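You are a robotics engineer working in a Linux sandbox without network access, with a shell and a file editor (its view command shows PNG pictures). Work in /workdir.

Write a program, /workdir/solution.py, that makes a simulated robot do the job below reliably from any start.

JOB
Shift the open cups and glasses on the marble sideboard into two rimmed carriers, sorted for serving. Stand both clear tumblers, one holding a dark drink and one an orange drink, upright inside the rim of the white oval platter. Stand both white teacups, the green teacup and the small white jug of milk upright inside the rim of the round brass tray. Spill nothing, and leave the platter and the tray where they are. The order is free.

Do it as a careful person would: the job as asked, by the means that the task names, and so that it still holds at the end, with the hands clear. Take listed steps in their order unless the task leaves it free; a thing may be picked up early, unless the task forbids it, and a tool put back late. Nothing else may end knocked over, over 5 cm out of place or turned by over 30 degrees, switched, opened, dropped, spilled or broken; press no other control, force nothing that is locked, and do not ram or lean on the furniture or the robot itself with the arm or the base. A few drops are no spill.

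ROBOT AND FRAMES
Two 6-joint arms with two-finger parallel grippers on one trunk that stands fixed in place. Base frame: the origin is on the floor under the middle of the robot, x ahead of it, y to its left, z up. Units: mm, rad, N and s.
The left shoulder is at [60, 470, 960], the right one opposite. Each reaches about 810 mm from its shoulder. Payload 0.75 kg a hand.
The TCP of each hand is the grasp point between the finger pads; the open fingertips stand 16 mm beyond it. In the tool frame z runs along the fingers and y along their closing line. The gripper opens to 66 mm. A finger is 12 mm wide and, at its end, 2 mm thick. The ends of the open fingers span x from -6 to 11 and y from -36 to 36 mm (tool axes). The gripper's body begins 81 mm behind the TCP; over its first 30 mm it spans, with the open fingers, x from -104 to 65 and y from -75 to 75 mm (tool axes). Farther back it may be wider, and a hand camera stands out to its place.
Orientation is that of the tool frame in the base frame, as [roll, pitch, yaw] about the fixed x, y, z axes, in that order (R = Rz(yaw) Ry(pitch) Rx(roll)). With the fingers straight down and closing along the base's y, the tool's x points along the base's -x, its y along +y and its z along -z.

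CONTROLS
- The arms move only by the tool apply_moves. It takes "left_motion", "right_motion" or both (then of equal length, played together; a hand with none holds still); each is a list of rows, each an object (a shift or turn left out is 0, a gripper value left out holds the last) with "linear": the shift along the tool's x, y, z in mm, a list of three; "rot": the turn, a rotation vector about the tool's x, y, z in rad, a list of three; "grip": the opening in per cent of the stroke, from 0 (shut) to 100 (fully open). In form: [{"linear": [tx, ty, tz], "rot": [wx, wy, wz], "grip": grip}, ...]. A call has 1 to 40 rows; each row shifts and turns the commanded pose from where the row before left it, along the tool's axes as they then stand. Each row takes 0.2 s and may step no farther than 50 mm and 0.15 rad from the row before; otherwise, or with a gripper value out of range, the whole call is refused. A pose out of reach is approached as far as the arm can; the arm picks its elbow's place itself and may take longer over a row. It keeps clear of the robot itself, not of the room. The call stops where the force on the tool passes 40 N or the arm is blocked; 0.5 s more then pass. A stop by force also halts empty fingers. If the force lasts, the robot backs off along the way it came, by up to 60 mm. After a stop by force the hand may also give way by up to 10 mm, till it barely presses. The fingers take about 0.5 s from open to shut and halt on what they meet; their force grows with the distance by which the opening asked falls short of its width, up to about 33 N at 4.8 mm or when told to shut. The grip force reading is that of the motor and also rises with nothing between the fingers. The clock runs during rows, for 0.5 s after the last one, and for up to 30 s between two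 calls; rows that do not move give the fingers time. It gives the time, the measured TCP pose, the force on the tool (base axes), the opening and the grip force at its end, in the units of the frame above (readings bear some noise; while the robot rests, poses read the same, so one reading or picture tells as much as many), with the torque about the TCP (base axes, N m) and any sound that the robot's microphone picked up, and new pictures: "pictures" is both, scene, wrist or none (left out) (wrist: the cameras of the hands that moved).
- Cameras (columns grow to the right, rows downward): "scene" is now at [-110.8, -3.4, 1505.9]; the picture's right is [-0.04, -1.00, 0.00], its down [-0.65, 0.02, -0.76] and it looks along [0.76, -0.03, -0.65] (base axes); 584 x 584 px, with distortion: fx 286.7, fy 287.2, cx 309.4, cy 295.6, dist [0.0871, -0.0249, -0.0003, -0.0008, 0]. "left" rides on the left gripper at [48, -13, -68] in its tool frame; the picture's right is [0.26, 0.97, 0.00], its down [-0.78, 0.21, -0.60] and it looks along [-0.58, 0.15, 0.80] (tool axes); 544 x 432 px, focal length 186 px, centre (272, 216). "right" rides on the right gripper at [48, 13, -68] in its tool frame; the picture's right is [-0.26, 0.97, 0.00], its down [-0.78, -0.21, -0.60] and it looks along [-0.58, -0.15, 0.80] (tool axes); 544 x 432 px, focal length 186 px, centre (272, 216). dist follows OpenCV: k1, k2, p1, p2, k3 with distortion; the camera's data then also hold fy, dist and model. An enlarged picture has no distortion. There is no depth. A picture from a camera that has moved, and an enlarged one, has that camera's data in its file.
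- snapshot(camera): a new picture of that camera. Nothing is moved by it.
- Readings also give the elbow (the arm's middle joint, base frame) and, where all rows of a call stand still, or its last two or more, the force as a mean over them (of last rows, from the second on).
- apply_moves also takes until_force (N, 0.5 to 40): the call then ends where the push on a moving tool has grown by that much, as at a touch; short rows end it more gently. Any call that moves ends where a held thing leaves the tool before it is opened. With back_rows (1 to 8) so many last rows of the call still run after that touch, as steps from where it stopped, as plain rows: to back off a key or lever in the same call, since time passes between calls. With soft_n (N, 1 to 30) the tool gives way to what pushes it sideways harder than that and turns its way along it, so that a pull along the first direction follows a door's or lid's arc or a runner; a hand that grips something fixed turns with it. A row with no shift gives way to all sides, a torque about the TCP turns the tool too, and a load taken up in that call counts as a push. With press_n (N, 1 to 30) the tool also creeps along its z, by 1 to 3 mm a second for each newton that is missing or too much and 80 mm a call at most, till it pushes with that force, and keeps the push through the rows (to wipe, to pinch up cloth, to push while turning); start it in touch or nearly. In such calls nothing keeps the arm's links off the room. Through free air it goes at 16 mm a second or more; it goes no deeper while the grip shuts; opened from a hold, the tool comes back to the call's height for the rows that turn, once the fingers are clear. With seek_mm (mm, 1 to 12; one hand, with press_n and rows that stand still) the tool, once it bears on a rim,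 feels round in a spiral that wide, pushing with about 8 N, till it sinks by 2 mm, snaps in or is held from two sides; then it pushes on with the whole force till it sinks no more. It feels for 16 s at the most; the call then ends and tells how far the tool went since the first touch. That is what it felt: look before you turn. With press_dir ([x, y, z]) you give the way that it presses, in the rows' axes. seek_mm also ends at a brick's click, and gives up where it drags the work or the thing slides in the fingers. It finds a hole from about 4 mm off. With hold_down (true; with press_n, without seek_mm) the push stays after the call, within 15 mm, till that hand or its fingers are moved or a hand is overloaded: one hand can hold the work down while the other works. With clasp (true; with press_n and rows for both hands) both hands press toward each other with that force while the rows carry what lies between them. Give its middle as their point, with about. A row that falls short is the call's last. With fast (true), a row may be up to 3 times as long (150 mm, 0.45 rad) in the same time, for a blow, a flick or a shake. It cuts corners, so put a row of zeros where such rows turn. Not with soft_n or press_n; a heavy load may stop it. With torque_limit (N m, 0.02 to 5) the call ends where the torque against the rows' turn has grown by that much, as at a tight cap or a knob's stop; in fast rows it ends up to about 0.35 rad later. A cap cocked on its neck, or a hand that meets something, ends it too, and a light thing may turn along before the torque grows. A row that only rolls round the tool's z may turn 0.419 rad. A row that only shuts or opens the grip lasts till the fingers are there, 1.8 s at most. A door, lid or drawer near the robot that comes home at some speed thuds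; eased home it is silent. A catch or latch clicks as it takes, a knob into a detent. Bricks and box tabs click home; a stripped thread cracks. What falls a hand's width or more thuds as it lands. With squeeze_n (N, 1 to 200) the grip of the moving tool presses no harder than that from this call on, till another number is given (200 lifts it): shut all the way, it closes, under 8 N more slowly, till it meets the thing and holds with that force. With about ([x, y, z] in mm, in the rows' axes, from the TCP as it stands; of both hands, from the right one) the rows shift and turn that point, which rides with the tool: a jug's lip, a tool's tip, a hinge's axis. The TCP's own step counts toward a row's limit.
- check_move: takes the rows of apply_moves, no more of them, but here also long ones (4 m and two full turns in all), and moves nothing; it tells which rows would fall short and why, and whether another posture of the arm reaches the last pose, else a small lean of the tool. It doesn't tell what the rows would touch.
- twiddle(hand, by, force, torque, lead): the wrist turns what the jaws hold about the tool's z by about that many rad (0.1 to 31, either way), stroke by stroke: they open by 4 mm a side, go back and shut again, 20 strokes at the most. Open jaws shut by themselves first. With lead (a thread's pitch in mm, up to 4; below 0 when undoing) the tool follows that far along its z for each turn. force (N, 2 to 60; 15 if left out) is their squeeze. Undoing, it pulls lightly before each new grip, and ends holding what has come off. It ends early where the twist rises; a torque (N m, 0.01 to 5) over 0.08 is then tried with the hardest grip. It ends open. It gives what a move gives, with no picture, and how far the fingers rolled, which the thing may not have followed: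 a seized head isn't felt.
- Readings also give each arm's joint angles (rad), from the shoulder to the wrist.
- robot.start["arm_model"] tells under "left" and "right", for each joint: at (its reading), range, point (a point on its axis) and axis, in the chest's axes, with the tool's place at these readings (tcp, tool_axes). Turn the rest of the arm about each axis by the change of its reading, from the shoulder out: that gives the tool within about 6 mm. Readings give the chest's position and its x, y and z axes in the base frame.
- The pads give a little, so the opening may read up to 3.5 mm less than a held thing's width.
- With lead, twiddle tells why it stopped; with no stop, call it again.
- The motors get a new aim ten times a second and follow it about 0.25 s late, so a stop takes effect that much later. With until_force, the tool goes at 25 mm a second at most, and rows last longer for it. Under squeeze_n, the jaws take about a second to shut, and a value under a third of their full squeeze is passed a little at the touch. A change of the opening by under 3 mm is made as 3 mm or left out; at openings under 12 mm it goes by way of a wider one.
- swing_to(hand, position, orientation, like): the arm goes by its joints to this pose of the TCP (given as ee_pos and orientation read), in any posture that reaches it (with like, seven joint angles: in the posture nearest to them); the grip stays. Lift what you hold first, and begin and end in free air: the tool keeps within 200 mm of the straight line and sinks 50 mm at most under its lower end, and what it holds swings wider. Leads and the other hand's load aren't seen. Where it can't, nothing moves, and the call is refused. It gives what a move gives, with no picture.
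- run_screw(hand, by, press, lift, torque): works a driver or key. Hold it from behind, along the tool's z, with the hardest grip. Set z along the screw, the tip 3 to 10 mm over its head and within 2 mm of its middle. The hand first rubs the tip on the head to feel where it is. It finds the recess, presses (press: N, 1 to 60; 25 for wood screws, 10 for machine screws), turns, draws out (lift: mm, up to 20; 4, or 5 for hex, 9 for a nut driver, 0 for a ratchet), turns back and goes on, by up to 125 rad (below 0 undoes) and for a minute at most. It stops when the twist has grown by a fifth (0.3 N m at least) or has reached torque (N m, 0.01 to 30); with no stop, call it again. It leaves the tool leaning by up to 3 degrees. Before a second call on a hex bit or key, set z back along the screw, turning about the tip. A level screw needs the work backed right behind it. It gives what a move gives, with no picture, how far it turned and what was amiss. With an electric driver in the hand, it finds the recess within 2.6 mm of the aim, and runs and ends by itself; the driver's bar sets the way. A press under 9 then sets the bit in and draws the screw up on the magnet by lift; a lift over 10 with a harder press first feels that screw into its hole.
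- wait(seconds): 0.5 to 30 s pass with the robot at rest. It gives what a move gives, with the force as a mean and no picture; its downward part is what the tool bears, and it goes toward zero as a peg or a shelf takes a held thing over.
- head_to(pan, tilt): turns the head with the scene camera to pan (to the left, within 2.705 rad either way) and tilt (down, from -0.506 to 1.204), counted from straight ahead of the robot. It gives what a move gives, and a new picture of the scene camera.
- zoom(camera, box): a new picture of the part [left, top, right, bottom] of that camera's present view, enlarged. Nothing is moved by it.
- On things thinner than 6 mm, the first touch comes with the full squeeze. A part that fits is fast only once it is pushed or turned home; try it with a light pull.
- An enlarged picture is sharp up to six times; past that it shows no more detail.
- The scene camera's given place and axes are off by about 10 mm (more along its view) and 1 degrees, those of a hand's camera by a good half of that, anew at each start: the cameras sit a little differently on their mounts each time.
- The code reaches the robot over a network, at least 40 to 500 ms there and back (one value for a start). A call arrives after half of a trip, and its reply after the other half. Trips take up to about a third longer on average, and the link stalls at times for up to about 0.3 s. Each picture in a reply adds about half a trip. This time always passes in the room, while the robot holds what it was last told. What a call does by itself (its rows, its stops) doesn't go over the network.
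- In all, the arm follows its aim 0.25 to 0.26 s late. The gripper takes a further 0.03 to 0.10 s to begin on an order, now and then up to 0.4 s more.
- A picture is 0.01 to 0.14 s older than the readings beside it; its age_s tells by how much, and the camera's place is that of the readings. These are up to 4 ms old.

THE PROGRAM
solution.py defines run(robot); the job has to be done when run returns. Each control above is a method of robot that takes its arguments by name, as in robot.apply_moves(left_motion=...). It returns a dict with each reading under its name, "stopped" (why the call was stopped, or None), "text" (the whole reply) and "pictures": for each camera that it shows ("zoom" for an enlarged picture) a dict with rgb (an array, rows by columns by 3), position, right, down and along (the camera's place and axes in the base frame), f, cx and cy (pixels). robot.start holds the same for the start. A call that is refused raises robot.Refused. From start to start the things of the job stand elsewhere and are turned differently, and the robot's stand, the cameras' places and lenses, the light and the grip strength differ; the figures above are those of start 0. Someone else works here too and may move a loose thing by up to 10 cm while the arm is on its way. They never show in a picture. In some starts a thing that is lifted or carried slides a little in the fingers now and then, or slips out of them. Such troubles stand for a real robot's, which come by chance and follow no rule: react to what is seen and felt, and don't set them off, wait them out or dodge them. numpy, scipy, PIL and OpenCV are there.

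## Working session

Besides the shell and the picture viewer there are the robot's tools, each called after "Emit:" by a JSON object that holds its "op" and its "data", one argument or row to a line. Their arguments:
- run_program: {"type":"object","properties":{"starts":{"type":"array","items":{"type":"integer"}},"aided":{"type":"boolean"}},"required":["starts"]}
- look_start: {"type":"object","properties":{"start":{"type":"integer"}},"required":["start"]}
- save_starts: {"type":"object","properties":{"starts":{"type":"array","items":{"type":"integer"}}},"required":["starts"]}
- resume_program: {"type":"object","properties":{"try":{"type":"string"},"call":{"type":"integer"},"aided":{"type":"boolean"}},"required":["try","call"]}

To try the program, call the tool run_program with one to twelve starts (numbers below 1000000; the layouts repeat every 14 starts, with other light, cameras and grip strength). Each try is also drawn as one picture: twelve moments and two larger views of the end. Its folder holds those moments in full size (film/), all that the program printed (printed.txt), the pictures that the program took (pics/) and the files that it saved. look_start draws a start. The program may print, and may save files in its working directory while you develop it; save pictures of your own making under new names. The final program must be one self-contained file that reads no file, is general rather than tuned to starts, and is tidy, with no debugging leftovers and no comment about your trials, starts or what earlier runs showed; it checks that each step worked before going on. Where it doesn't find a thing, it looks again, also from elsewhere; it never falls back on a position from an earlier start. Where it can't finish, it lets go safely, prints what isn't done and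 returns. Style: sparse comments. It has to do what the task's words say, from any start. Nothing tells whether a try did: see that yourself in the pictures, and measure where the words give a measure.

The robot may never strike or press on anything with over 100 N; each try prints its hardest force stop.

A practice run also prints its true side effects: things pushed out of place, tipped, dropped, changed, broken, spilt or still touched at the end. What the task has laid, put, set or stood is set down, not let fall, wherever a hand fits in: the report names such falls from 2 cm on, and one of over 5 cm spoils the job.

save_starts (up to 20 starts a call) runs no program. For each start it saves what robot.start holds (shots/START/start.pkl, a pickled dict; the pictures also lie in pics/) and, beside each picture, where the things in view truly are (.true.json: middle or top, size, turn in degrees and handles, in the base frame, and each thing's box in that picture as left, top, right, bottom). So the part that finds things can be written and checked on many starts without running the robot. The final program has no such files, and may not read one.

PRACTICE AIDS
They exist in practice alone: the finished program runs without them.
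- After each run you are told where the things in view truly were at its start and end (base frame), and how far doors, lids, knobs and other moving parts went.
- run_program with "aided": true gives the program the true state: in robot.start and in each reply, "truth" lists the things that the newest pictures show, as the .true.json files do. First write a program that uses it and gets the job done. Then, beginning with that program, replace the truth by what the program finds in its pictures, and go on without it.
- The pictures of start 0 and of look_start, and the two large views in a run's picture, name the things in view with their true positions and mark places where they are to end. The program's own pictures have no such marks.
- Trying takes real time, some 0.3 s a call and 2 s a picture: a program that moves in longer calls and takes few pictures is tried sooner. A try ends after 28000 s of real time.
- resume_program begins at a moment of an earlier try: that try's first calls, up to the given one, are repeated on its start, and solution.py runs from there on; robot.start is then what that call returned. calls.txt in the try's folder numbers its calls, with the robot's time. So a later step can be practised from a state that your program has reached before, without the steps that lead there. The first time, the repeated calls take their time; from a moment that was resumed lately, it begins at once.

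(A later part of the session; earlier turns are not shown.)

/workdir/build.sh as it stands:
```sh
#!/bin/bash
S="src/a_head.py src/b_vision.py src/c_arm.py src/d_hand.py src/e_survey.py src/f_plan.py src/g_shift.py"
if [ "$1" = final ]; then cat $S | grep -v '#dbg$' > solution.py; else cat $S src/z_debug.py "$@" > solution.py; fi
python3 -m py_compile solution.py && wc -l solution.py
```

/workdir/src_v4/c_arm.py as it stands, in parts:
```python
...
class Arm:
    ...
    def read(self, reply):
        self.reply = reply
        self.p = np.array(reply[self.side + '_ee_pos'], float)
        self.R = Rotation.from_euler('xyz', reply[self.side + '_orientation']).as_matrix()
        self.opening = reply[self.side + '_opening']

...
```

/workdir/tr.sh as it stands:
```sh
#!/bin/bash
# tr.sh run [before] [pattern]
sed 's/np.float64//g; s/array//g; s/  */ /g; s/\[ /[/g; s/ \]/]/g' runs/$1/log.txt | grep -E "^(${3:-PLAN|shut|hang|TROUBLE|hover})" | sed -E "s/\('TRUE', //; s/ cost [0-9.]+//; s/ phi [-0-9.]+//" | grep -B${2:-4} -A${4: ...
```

```bash
cd /workdir && ls runs/023_start88 runs/023_start88/film | head -40; for s in 88 89 90; do echo == $s; ./tr.sh 023_start$s 5 "" 3; done; echo == 93; ./lg.sh 023_start93 TROUBLE 10 3; grep -n "^TRAY\|^PLATTER\|^CUP\|^JUG\|^TUMBLER" -A2 src/b_vision.py
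```

```text
runs/023_start88:
calls.txt
film
film.png
log.txt
pics
printed.txt
solution.py

runs/023_start88/film:
00_0s.png
01_96s.png
02_182s.png
03_328s.png
04_426s.png
05_466s.png
06_568s.png
07_636s.png
08_686s.png
09_733s.png
10_744s.png
11_785s.png
== 88
hang 0.90 foot [-0.1 -0.1 -0.1] rot [-0.1 0.1 0.] open 5.00 depth 24.86 twist 4.23 
PLAN right tumbler [404.5 -290.3 930.] -> [580.9 -114.3 951.] tilt 40.09 top 39.00
hover 0.73 off [16.3 -2.9 4.7] vs expected [16.3 -2.9 4.7] lean [-3.5 -3.5 -0.]
shut 4.60 24.80
hang 0.61 foot [0.6 -1.7 0.] rot [-2.6 -1. -0.] open 4.60 depth 17.25 twist 1.45 
TROUBLE the right arm was stopped: stopped in row 6 (right hand): the held thing left the tool; the commanded pose is now the measured one
PLAN right tumbler [548.7 -325.7 930.] -> [579.6 -114.2 951.] tilt 40.09 top 39.00
hover 0.75 off [9.4 -4.2 -0.3] vs expected [-3.2 -5.9 -5.] lean [-3.5 -1.9 0.]
shut 6.30 25.30
== 89
PLAN right tumbler [410.2 -383.5 930.] -> [580.4 -204.1 951.] tilt 33.12 top 39.00
hover 0.76 off [5.6 -14.7 3.1] vs expected [5.6 -14.7 3.1] lean [-3.6 -2.8 -0.]
shut 5.90 31.20
hang 0.64 foot [2.7 0.3 -12.7] rot [-0.5 2.1 -0.5] open 4.80 depth 9.42 twist 2.66 
TROUBLE the tumbler has slid in the fingers
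PLAN right tumbler [417.8 -381.8 930.] -> [583.5 -204.4 951.] tilt 33.12 top 39.00
hover 0.78 off [9.1 -16.3 2.9] vs expected [6.8 -8.9 -2.1] lean [-3.9 -3.6 -0.]
shut 5.90 31.40
hang 0.78 foot [-1.2 0.2 -0.3] rot [0.4 -1.2 -0.] open 5.90 depth 23.23 twist 1.24 
hang 0.80 foot [0.1 -0.2 -0.2] rot [-0. 0.1 -0.] open 5.90 depth 23.08 twist 1.09 
hang 0.67 foot [4.5 4. -13.3] rot [1.2 0.4 0.1] open 4.00 depth 10.34 twist 1.90 
TROUBLE the tumbler has slid in the fingers
PLAN right tumbler [519.7 -408.6 930.] -> [581.4 -204.3 951.] tilt 33.12 top 39.00
hover 0.78 off [4.5 -18.6 -0.7] vs expected [-0.6 -11. -7.1] lean [-5.1 -3.8 -0.]
shut 5.50 30.50
== 90
PLAN right tumbler [378.6 -405.9 930.] -> [586.6 -210.7 951.] tilt 33.12 top 39.00
hover 0.73 off [10.7 -14. 0.8] vs expected [10.7 -14. 0.8] lean [-3.5 -1.6 0.]
shut 5.20 32.70
hang 0.73 foot [2.7 -5.2 -13.8] rot [-1.7 0.8 0.] open 3.10 depth 10.38 twist 1.58 
TROUBLE the tumbler has slid in the fingers
PLAN right tumbler [383.5 -409.5 930.] -> [587. -210.8 951.] tilt 33.12 top 39.00
hover 0.73 off [4.2 -11.4 -9.9] vs expected [-4.3 -7.1 -11.5] lean [-2.6 -1.8 0.]
shut 6.50 32.90
== 93
SURVEY [('brass tray', [467.0, 146.0, 930.0], 0, 1.0), ('platter', [487.0, -154.0, 930.0], 0, 1.0), ('wide urn', [592.0, 470.0, 930.0], 0, 1.0), ('tall urn', [712.0, -366.0, 930.0], 0, 1.0), ('tumbler
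PLAN left teacup [350.9 405.3 930. ] -> [557.8 117.1 948. ] cost 14.24 tilt 33.48 phi -111.29 top 39.00
follow left 0.00 miss [0.8 -0.2 1.6] F [-0.8, -1.8, 7.2] 74.20
hover 0.82 off [4.4 -0.3 -0.7] vs expected [4.4 -0.3 -0.7] lean [-1.2 1.4 0.6]
check brass tray [-0.5 -0.2 -0.3] 0.98 0.00
check platter [-4.4 0.9 1.8] 0.96 0.00
check teacup [-0.2 -0.1 4.2] 0.88 0.00
check teacup [-0.4 -0.3 1.8] 0.84 0.00
follow left 0.00 miss [0.6 0.2 1.8] F [-0.1, -2.0, 8.6] 88.60
sight 0.19 [-2.6 -3.7 -2. ] [0.4 0.5 -0.2]
TROUBLE the teacup is not seen under the fingers
follow left 0.00 miss [0.9 -0.3 -1. ] F [1.9, 0.3, -9.7] 91.80
follow left 0.00 miss [0.2 -0.1 -0.4] F [3.2, 0.3, -9.5] 93.90
follow left 0.00 miss [0.6 -0.8 2. ] F [-0.4, -4.6, -2.7] 99.70
145:CUP = Vessel('teacup',
146-             [(0, 21.7), (4, 21.5), (7, 24.4), (12, 29), (20, 34.7), (30, 39.4), (45, 41.6), (62, 43.3)],
147-             (41.9, 61, 1.1), (26, 6 * DEG),
--
149:JUG = Vessel('milk jug',
150-             [(0, 26.8), (4, 29), (10, 30.8), (20, 34.1), (32, 37.2), (45, 36.5), (60, 32.9), (75, 30.1),
151-              (86, 29.4), (99, 30.4)],
--
155:TUMBLER = Vessel('tumbler', [(0, 34.9), (4, 35.2), (92, 39.7)], (38.7, 91.1, 1.2), (33, 3 * DEG),
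156-                 inner=(33.3, 14, 36))
157:TRAY = Carrier('brass tray', (163.6, 163.6), 25, 3, 0.85)
158:PLATTER = Carrier('platter', (180.0, 124.2), 27.7, 6, 0.53)
159-WIDE_URN = Solid('wide urn', [(0, 54), (12, 52), (30, 22), (88, 16), (100, 48), (123, 85), (148, 99), (236, 100),
160-                              (245, 150), (280, 173), (340, 179), (400, 155), (460, 95), (480, 20)])
```

View /workdir/runs/023_start88/film.png

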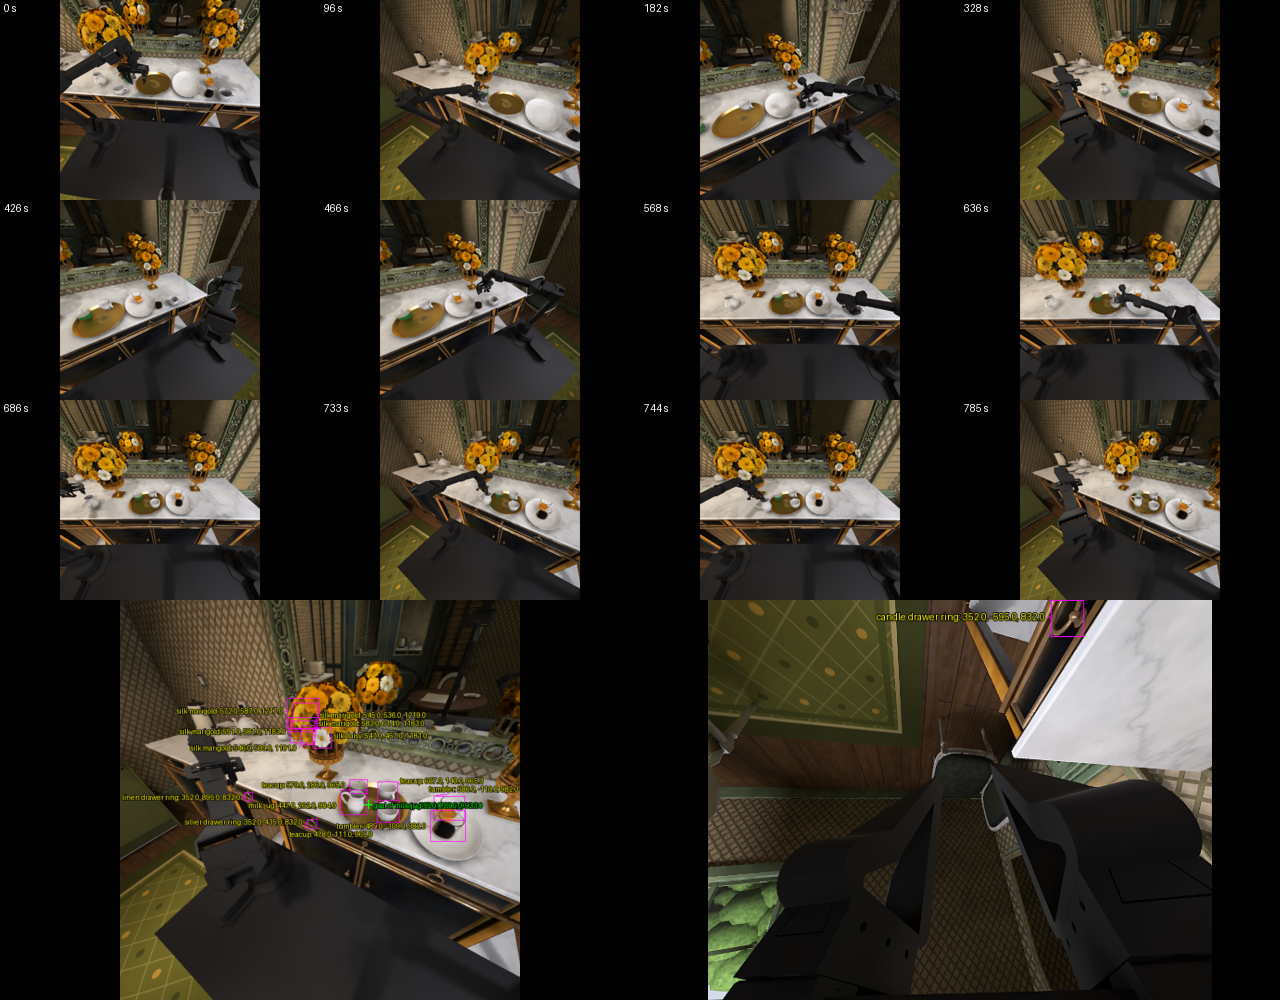

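```bash
cd /workdir && cat > /tmp/margins.py <<'EOF'
import numpy as np
from itertools import combinations
def report(D):
    for s, (pl, tr, tum, cups, jug) in D.items():
        def body(x, back): return np.array(x[:2]) - back*np.array([np.cos(np.radians(x[2])), np.sin(np.radians(x[2]))])
        B = [(body(c, 13), 43.3) for c in cups] + [(body(jug, 20), 37.2)]
        m = min(163.6 - np.linalg.norm(b - tr) - r for b, r in B)
        g = min(np.linalg.norm(a - b) - ra - rb for (a, ra), (b, rb) in combinations(B, 2))
        t = np.linspace(0, 2*np.pi, 720); E = np.c_[180*np.cos(t), 124.2*np.sin(t)] + pl
        mp = min(np.linalg.norm(E - x, axis=1).min() - 39.7 for x in tum)
        print(s, 'tray margin %.0f gap %.0f | platter margin %.0f gap %.0f' % (m, g, mp, np.linalg.norm(np.subtract(*tum)) - 79.4))
EOF
cat > /tmp/t.py <<'EOF'
exec(open('/tmp/margins.py').read())
report({
88: ((535,-110),(520,190),[(586,-110),(489,-109)],[(478,111,22),(607,140,-136),(579,286,19)],(447,262,90)),
89: ((535,-210),(520,90),[(588,-209),(486,-209)],[(527,1,19),(634,104,51),(534,193,22)],(446,99,-2)),
90: ((535,-210),(520,90),[(486,-209),(598,-212)],[(525,8,105),(615,89,-31),(441,89,17)],(478,181,162)),
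91: ((435,-110),(438,196),[(383,-108),(482,-106)],[(412,117,32),(530,169,79),(496,293,17)],(342,239,-156)),
92: ((535,-110),(520,190),[(482,-108),(584,-112)],[(468,110,144),(617,161,63),(572,281,17)],(449,219,-39)),
93: ((485,-160),(470,140),[(430,-160),(535,-161)],[(448,54,10),(551,112,161),(515,234,24)],(400,176,1)),
94: ((535,-160),(520,140),[(489,-157),(592,-162)],[(499,55,16),(607,121,81),(571,235,23)],(440,193,56)),
95: ((535,-160),(520,140),[(485,-159),(583,-162)],[(486,58,149),(605,109,-107),(547,239,26)],(430,181,84)),
96: ((435,-210),(420,90),[(387,-207),(490,-206)],[(415,-10,-134),(504,104,164),(340,81,-8)],(432,192,16)),
97: ((485,-160),(470,140),[(433,-161),(541,-163)],[(439,64,94),(570,118,60),(531,235,9)],(409,179,-3)),
98: ((535,-210),(520,90),[(486,-208),(589,-212)],[(507,-3,167),(616,95,78),(541,194,32)],(414,86,-113)),
99: ((485,-160),(470,140),[(434,-160),(531,-155)],[(438,65,73),(558,97,-112),(522,240,28)],(380,205,92)),
})
EOF
python3 - < /tmp/t.py; grep SURVEY runs/023_start93/log.txt | head -3 | sed -E "s/\('(brass tray|platter|wide urn|tall urn)'[^)]*\), //g" | cut -c1-330; grep -h "^hang" runs/023_start*/log.txt | wc -l; grep -h "^steer" runs/023_start*/log.txt | awk '{print $2}' | sort -n | awk '{a[NR]=$1} END {print NR, a[1], a[int(NR*0.05)], a[int(NR/2)]}'
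```

```text
88 tray margin 16 gap 46 | platter margin 75 gap 18
89 tray margin 14 gap 50 | platter margin 73 gap 23
90 tray margin 25 gap 32 | platter margin 67 gap 33
91 tray margin 17 gap 48 | platter margin 72 gap 20
92 tray margin 21 gap 51 | platter margin 72 gap 23
93 tray margin 22 gap 48 | platter margin 73 gap 26
94 tray margin 22 gap 44 | platter margin 70 gap 24
95 tray margin 26 gap 45 | platter margin 74 gap 19
96 tray margin 23 gap 41 | platter margin 69 gap 24
97 tray margin 16 gap 48 | platter margin 70 gap 29
98 tray margin 23 gap 42 | platter margin 72 gap 24
99 tray margin 18 gap 49 | platter margin 72 gap 18
SURVEY [('tumbler', [362.0, -343.0, 930.0], 0, 0.93), ('teacup', [351.0, 405.0, 930.0], -145, 0.84), ('tumbler', [536.0, -342.0, 930.0], 0, 0.74), ('teacup', [474.0, 384.0, 930.0], 90, 0.74), ('teacup', [510.0, -530.0, 930.0], -85, 0.7), ('milk jug', [348.0, 601.0, 930.0], 95, 0.54)]
SURVEY [('tumbler', [362.0, -343.0, 930.0], 0, 0.88), ('tumbler', [534.0, -341.0, 930.0], 0, 0.75), ('teacup', [384.0, 464.0, 930.0], -145, 0.73), ('teacup', [510.0, -529.0, 930.0], -85, 0.7), ('teacup', [473.0, 383.0, 930.0], 90, 0.68), ('milk jug', [348.0, 600.0, 930.0], 95, 0.56)]
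SURVEY [('tumbler', [363.0, -344.0, 930.0], 0, 0.91), ('tumbler', [536.0, -342.0, 930.0], 0, 0.76), ('teacup', [473.0, 384.0, 930.0], 90, 0.71), ('teacup', [557.0, 114.0, 933.0], 160, 0.68), ('teacup', [509.0, -529.0, 930.0], -85, 0.68), ('milk jug', [348.0, 601.0, 930.0], 95, 0.54)]
485
336 0.00 0.07 0.76
```

```bash
cd /workdir && cat src/b_vision.py
```

```text
# ---------------------------------------------------------------- shapes

def distance_field(inside):
    body = inside(*np.mgrid[0:330.0, -30:600.0])
    return (distance_transform_edt(~body) - distance_transform_edt(body)).astype(np.float32)


def look_up(field, r, z):
    return field[r.clip(0, len(field) - 1).astype(int), (z + 30.5).clip(0, field.shape[1] - 1).astype(int)]


def joined(parts):
    return tuple(np.concatenate(v) for v in zip(*parts))


class Solid:
    """A body turned about z, given by (height, radius) pairs from its foot up."""

    berth, span = 14.0, 180.0

    def __init__(self, name, wall):
        z, r = np.array(wall, float).T
        self.name, self.wall = name, PchipInterpolator(z, r)
        self.height, self.radius, self.foot = z[-1], r.max(), r[0]
        self.field = distance_field(lambda r, z: (z <= self.height) & (r <= self.wall(z.clip(0, self.height))))

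    def distance(self, P):
        return look_up(self.field, np.hypot(P[..., 0], P[..., 1]), P[..., 2])

    def depth(self, P, eye):
        """How deep each sight line from the eye through P runs into the body, and where along it."""
        z = np.linspace(0, self.height, 40)
        t = (z - P[:, 2:]) / (eye[2] - P[:, 2:] + 1e-6)
        xy = P[:, None, :2] + t[..., None] * (eye[:2] - P[:, None, :2])
        return self.wall(z) - np.hypot(xy[..., 0], xy[..., 1]), t


class Vessel(Solid):
    """It has a rounded lip, perhaps a spout towards -x and a handle towards +x."""

    berth, span = 8.0, 80.0

    def __init__(self, name, wall, lip, pinch, spout=(0, 0), handle=None, inner=()):
        super().__init__(name, wall)
        self.spout, self.inner, self.handle = spout, inner, None
        self.lip_r, self.lip_z, self.lip_half = lip
        self.pinch_depth, self.pinch_lean = pinch
        z, a = np.linspace(0, self.height, 5)[:, None], np.arange(12) * np.pi / 6
        self.skin = polar(self.wall(z), a, z).reshape(-1, 3)
        if handle:
            knots, self.handle_half = handle
            u, z = np.array(knots, float).T
            self.handle = CubicSpline(np.linspace(0, 1, len(u)), np.c_[u, 0 * u, z])
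            self.loop = self.handle(np.linspace(0.2, 0.8, 4))
            self.skin = np.r_[self.skin, self.loop + [self.handle_half, 0, 0]]

    def distance(self, P):
        body = super().distance(P)
        if self.handle is None:
            return body
        return np.minimum(body, np.linalg.norm(P[..., None, :] - self.loop, axis=-1).min(-1) - self.handle_half - 2)

    def lip(self, a):
        bulge = np.exp(-(wrap(a - np.pi) / 0.5) ** 2)
        return polar(self.lip_r + self.spout[0] * bulge, a, self.lip_z + self.spout[1] * bulge)

    def hidden(self, P, eye, margin):
        depth, t = self.depth(P, eye)
        return ((t > 0) & (t < 1) & (depth > margin)).any(1)

    def lip_edges(self, eye):
        a = np.arange(0, 2 * np.pi, 4.5 / self.lip_r)
        P, T = self.lip(a), unit(self.lip(a + 0.01) - self.lip(a - 0.01))
        n = unit(np.cross(T, P - eye))
        n = np.r_[n, -n]
        keep = n[:, 2] > (-2 if self.inner else -0.3)
        return (np.r_[P, P] + self.lip_half * n)[keep], np.r_[T, T][keep]

    def wall_edges(self, eye):
        facing, far = np.arctan2(eye[1], eye[0]), np.hypot(eye[0], eye[1]) + 1e-6
        z = np.arange(1, self.height - (16 if self.spout[0] else 4), 0.1)
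        r, slope = self.wall(z), self.wall(z, 1)
        cos = (r + slope * (eye[2] - z)) / far
        z, r, slope, cos = (v[np.abs(cos) < 1] for v in (z, r, slope, cos))
        a = facing + np.linspace(-1.3, 1.3, int(self.foot * 0.7))
        P, T = [polar(self.foot, a, 0.5)], [polar(1, a + np.pi / 2)]
        for side in (-1, 1) if len(z) else ():
            a = facing + side * np.arccos(cos)
            Q = polar(r, a, z)
            along = np.r_[0, np.linalg.norm(np.diff(Q, axis=0), axis=1).cumsum()]
            pick = np.unique(along // 3.5, return_index=True)[1]
            P.append(Q[pick])
            T.append(unit(np.cross(polar(1, a, -slope), Q - eye))[pick])
        P, T = np.concatenate(P), np.concatenate(T)
        keep = ~self.hidden(P, eye, 0.5)
        return P[keep], T[keep]

    def drink_edges(self, eye):
        r, low, high = self.inner
        facing, cos = np.arctan2(eye[1], eye[0]), min(1, r / np.hypot(eye[0], eye[1]))
        z = np.arange(low, high, 4.0)
        P = np.concatenate([polar(r, facing + side * np.arccos(cos), z) for side in (-1, 1)])
        return P, np.tile(UP, (len(P), 1))

    def handle_edges(self, eye):
        t = np.linspace(0, 1, int(self.handle(0.5)[0] / 3))
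        C, T = self.handle(t), unit(self.handle(t, 1))
        n = self.handle_half * unit(np.cross(T, C - eye))
        P, T = np.r_[C + n, C - n], np.r_[T, T]
        keep = ~self.hidden(P, eye, -1) & (np.hypot(P[:, 0], P[:, 1]) > self.wall(P[:, 2]) + 3)
        return P[keep], T[keep]

    def body_edges(self, eye):
        return joined([self.lip_edges(eye), self.wall_edges(eye)] + ([self.drink_edges(eye)] if self.inner else []))

    def edges(self, eye):
        return joined([self.body_edges(eye)] + ([] if self.handle is None else [self.handle_edges(eye)]))


class Carrier:
    """An oval dish; flat is the share of its width that its level floor takes up."""

    berth, span = 0.0, 180.0

    def __init__(self, name, axes, height, floor, flat):
        self.name, self.axes, self.height, self.floor, self.flat = name, np.array(axes), height, floor, flat
        self.edge_z, r_rim = height - 0.8, min(axes)
        self.field = distance_field(
            lambda r, z: (r <= r_rim + 1) & (z <= np.interp(r, [flat * r_rim, r_rim], [floor, height])))

    def share(self, P):
        return np.linalg.norm(P[..., :2] / self.axes, axis=-1)

    def distance(self, P):
        return look_up(self.field, self.share(P) * self.axes.min(), P[..., 2])

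    def edges(self, eye):
        a = np.linspace(0, 2 * np.pi, 160, endpoint=False)
        scale = np.r_[self.axes, 1]
        return polar(1, a, self.edge_z) * scale, unit(polar(1, a + np.pi / 2) * scale)


CUP = Vessel('teacup',
             [(0, 21.7), (4, 21.5), (7, 24.4), (12, 29), (20, 34.7), (30, 39.4), (45, 41.6), (62, 43.3)],
             (41.9, 61, 1.1), (26, 6 * DEG),
             handle=([(43, 48.5), (54.8, 52.9), (63.5, 44), (61.5, 32.3), (49.2, 24), (36.9, 19.5)], 4.4))
JUG = Vessel('milk jug',
             [(0, 26.8), (4, 29), (10, 30.8), (20, 34.1), (32, 37.2), (45, 36.5), (60, 32.9), (75, 30.1),
              (86, 29.4), (99, 30.4)],
             (28.9, 98.2, 1.1), (25, 2 * DEG), spout=(5, 1),
             handle=([(24, 84.5), (41.6, 87.4), (63, 80.9), (72, 61.9), (63.9, 44.3), (52, 32.8),
                      (36.3, 25.6)], 5.4))
TUMBLER = Vessel('tumbler', [(0, 34.9), (4, 35.2), (92, 39.7)], (38.7, 91.1, 1.2), (33, 3 * DEG),
                 inner=(33.3, 14, 36))
TRAY = Carrier('brass tray', (163.6, 163.6), 25, 3, 0.85)
PLATTER = Carrier('platter', (180.0, 124.2), 27.7, 6, 0.53)
WIDE_URN = Solid('wide urn', [(0, 54), (12, 52), (30, 22), (88, 16), (100, 48), (123, 85), (148, 99), (236, 100),
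                              (245, 150), (280, 173), (340, 179), (400, 155), (460, 95), (480, 20)])
TALL_URN = Solid('tall urn', [(0, 53), (14, 51), (30, 22), (85, 15), (97, 45), (120, 76), (145, 86), (246, 88),
                              (255, 115), (290, 138), (350, 146), (420, 137), (480, 98), (510, 20)])
WANTED = {TUMBLER: 2, CUP: 3, JUG: 1}
KILOS = {TUMBLER: 0.36, CUP: 0.21, JUG: 0.33}
CARRIER_OF = {TUMBLER: PLATTER, CUP: TRAY, JUG: TRAY}


# ---------------------------------------------------------------- pictures

class View:
    """An undistorted picture with its camera and a map of its oriented edges."""

    def __init__(self, picture, eye=None, axes=None):
        self.rgb = picture['rgb']
        self.eye = np.array(picture['position'], float) if eye is None else eye
        self.axes = camera_axes(picture) if axes is None else axes
        self.f, self.centre = picture['f'], np.array([picture['cx'], picture['cy']]) - 0.5
        self.free = np.ones(self.rgb.shape[:2], np.uint8)
        self.log = np.log(self.rgb.astype(np.float32) + 25)
        self.field, self.floor = edge_field(self.log, 1.2)

    def project(self, P):
        d = (P - self.eye) @ self.axes
        return self.centre + self.f * d[..., :2] / np.maximum(d[..., 2:], 1.0)

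    def scale(self, p):
        return self.f / max((p - self.eye) @ self.axes[:, 2], 20.0)

    def shows(self, uv):
        return self.sample(self.free, uv, 0) > 0

    @staticmethod
    def sample(image, uv, order=1):
        return map_coordinates(image, [uv[..., 1], uv[..., 0]], order=order)

    def trace(self, P, T):
        """Pixels and edge normals of model edges, and which of them are in sight."""
        uv = self.project(P)
        t = unit(self.project(P + 0.1 * T) - uv)
        return uv, np.stack([-t[..., 1], t[..., 0]], -1), self.shows(uv)

    def profile(self, uv, normal, offsets):
        """Edge energy across each model edge, less the energy along it."""
        at = uv[:, None] + offsets[:, None] * normal[:, None]
        cos2, sin2 = normal[:, :1] ** 2 - normal[:, 1:] ** 2, 2 * normal[:, :1] * normal[:, 1:]
        a, b, total = (self.sample(channel, at) for channel in self.field)
        return (4 * (a * cos2 + b * sin2) - 3 * total).clip(0)

    def nearest_edges(self, uv, normal, reach):
        offsets = np.arange(-reach - 1, reach + 1.01, 0.5)
        e = self.profile(uv, normal, offsets)
        before, here, after = e[:, :-2], e[:, 1:-1], e[:, 2:]
        strength = here / (here + self.floor) * ((here >= before) & (here > after))
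        rank = strength * here ** 0.1 * np.exp(-(offsets[1:-1] / reach) ** 2)
        i, j = np.arange(len(uv)), rank.argmax(1)
        bend = np.maximum(2 * here - before - after, 1e-12)[i, j]
        shift = np.clip(0.25 * (after - before)[i, j] / bend, -0.25, 0.25)
        return offsets[1:-1][j] + shift, strength[i, j]

    def support(self, P, T, slack=1.5):
        """Edge evidence, from 0 to 1, at each model edge point that is in sight."""
        uv, normal, seen = self.trace(P, T)
        offset, strength = self.nearest_edges(uv[seen], normal[seen], 2 * slack)
        return strength * np.exp(-(offset / slack) ** 4 / 2)

    def block(self, middles, radii):
        for p, r in zip(middles, radii):
            pixel = tuple(int(v) for v in self.project(p).clip(-9999, 9999))
            cv2.circle(self.free, pixel, int(r * self.scale(p)), 0, -1)

    def colour(self, P):
        uv = self.project(P)
        uv = uv[self.shows(uv)]
        return np.stack([self.sample(self.rgb[..., k], uv, 0) for k in range(3)], -1).astype(float)

    def from_above(self, image, z, low, high, step):
        """The picture laid on a level plane: rows along x, columns along y."""
        x, y = np.meshgrid(np.arange(low[0], high[0], step), np.arange(low[1], high[1], step), indexing='ij')
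        uv = self.project(np.stack([x, y, np.full_like(x, z)], -1)).astype(np.float32)
        return cv2.remap(image, uv[..., 0], uv[..., 1], cv2.INTER_LINEAR, borderMode=cv2.BORDER_REPLICATE), uv


def camera_axes(picture):
    return Rotation.from_matrix(np.array([picture[k] for k in ('right', 'down', 'along')]).T).as_matrix()


def edge_field(image, sigma):
    image = cv2.GaussianBlur(image, (0, 0), sigma)
    gx, gy = cv2.Sobel(image, cv2.CV_32F, 1, 0) / 8, cv2.Sobel(image, cv2.CV_32F, 0, 1) / 8
    xx, yy, xy = (gx * gx).mean(2), (gy * gy).mean(2), (gx * gy).mean(2)
    return (xx - yy, 2 * xy, xx + yy), float(np.clip(4 * np.percentile(xx + yy, 35), 8e-6, 1e-4))


def ring_places(view, axes, z, low, high, scales, count, yaws=(0.0,)):
    """The likeliest places of a level ring of known size, as (score, middle, yaw)."""
    step, pad = max(axes) / 100 + 0.9, max(scales) * max(axes) + 8
    low, high = np.array(low[:2]) - pad, np.array(high[:2]) + pad
    blur = max(0.45 * step * view.scale(np.r_[(low + high) / 2, z]), 0.5)
    flat, uv = view.from_above(cv2.GaussianBlur(view.log, (0, 0), blur), z, low, high, step)
    (a, b, total), floor = edge_field(flat, 0.7)
    weight = view.shows(uv) / (total + 2 * floor)
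    a, b = (cv2.GaussianBlur((v * weight).astype(np.float32), (0, 0), 0.9) for v in (a, b))
    half, t = int(pad / step), np.linspace(0, 2 * np.pi, 720, endpoint=False)
    tries = [(s, yaw) for s in scales for yaw in yaws]
    maps = []
    for s, yaw in tries:
        cell = np.round(polar(s, t) * np.r_[axes, 0] @ about(2, yaw).T / step).astype(int) + half
        normal = np.arctan2(np.sin(t) * axes[0], np.cos(t) * axes[1]) + yaw
        score = 0
        for field, value in ((a, -np.cos(2 * normal)), (b, np.sin(2 * normal))):
            kernel = np.zeros((2 * half + 1,) * 2, np.float32)
            np.add.at(kernel, (cell[:, 0], cell[:, 1]), value / len(t))
            score = score + cv2.filter2D(field, -1, kernel)
        maps.append(score[half:-half, half:-half])
    best, which = np.max(maps, 0), np.argmax(maps, 0)
    peaks = np.argwhere(best == maximum_filter(best, int(10 / step) * 2 + 1))
    places = []
    for i, j in sorted(peaks, key=lambda ij: -best[tuple(ij)])[:count]:
        s, yaw = tries[which[i, j]]
        on_plane = np.r_[low + step * (np.array([i, j]) + half), z]
        places.append((float(best[i, j]), view.eye + (on_plane - view.eye) / s, yaw))
    return places


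def placed_edges(view, edges, p, R):
    P, T = edges(R.T @ (view.eye - p))
    return P @ R.T + p, T @ R.T


def fit_pose(view, edges, p, R, spread, reaches, pivot=0.0, upright=None):
    """Draw model edges onto the picture's edges. spread: how far each of six freedoms may stray."""
    stiff = 1 / np.asarray(spread, float) ** 2
    start, start_R = p + pivot * R[:, 2], R if upright is None else upright
    for reach in reaches:
        middle = p + pivot * R[:, 2]
        reach = max(reach * view.scale(middle), 1.5)
        P, T = placed_edges(view, edges, p, R)
        uv, normal, seen = view.trace(P, T)
        if seen.sum() < 12:
            break
        P, uv, normal = P[seen], uv[seen], normal[seen]
        offset, strength = view.nearest_edges(uv, normal, reach)
        g = np.stack([((view.project(P + 0.01 * e) - uv) * normal).sum(1) / 0.01 for e in np.eye(3)], 1)
        J = np.c_[g, np.cross(P - middle, g)]
        strayed = np.r_[middle - start, rotvec(R @ start_R.T)]
        step = np.zeros(6)
        for _ in range(4):
            w = strength / (1 + ((offset - J @ step) / (0.4 * reach)) ** 2) ** 2 / (0.7 * reach) ** 2
            step = np.linalg.solve(J.T @ (J * w[:, None]) + np.diag(stiff), J.T @ (w * offset) - stiff * strayed)
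        R = turn(step[3:]) @ R
        p = middle + step[:3] - pivot * R[:, 2]
    return p, R


def handle_votes(view, shape, p, R):
    """For each heading, how well the picture bears out a handle (and spout) there; 0 where it is hidden."""
    votes = []
    for yaw in HEADINGS:
        Q = R @ about(2, yaw - heading(R))
        slack = max(1.5, 1.8 * view.scale(p + Q @ shape.loop[1]))
        vote = (view.support(*placed_edges(view, shape.handle_edges, p, Q), slack) - 0.3).sum()
        if shape.spout[0]:
            slack = max(1.5, 1.2 * view.scale(p))
            vote += 0.5 * view.support(*placed_edges(view, shape.lip_edges, p, Q), slack).sum()
        votes.append(vote)
    return np.array(votes)
```

```bash
cd /workdir && rm -rf src_v5 && cp -r src src_v5 && ./build.sh final && grep -n 'note\|dump\|truth\|open(\|dbg\|pickle' solution.py; awk 'length>120' solution.py; grep -n '#' solution.py; python3 -m pyflakes solution.py 2>&1 | head; python3 - <<'EOF'
import ast, re
src = open('/workdir/solution.py').read()
tree = ast.parse(src)
names = [n.name for n in ast.walk(tree) if isinstance(n, (ast.FunctionDef, ast.ClassDef))]
print('defined but unused:', [n for n in set(names) if len(re.findall(r'\b' + n + r'\b', src)) < 2])
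for f in ast.walk(tree):
    if isinstance(f, ast.FunctionDef):
        st = {n.id for n in ast.walk(f) if isinstance(n, ast.Name) and isinstance(n.ctx, ast.Store)} | {a.arg for a in f.args.args}
        ld = {n.id for n in ast.walk(f) if isinstance(n, ast.Name) and isinstance(n.ctx, ast.Load)}
        u = st - ld - {'_', 'self'}
        if u: print(f.name, 'unused', u)
attrs = {n.attr for n in ast.walk(tree) if isinstance(n, ast.Attribute) and isinstance(n.ctx, ast.Store)} - {n.attr for n in ast.walk(tree) if isinstance(n, ast.Attribute) and isinstance(n.ctx, ast.Load)}
print('attrs never read', attrs)
EOF
md5sum solution.py
```

```text
1449 solution.py
67:# ---------------------------------------------------------------- shapes
232:# ---------------------------------------------------------------- pictures
393:# ---------------------------------------------------------------- arms
565:# ---------------------------------------------------------------- hand cameras
682:# ---------------------------------------------------------------- head camera
919:# ---------------------------------------------------------------- planning
1193:# ---------------------------------------------------------------- shifting
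python3.13: No module named pyflakes
defined but unused: ['run']
edges unused {'eye'}
attrs never read set()
fadecc5cd7737bb2d03c8bc2f5a62bbd  solution.py
```

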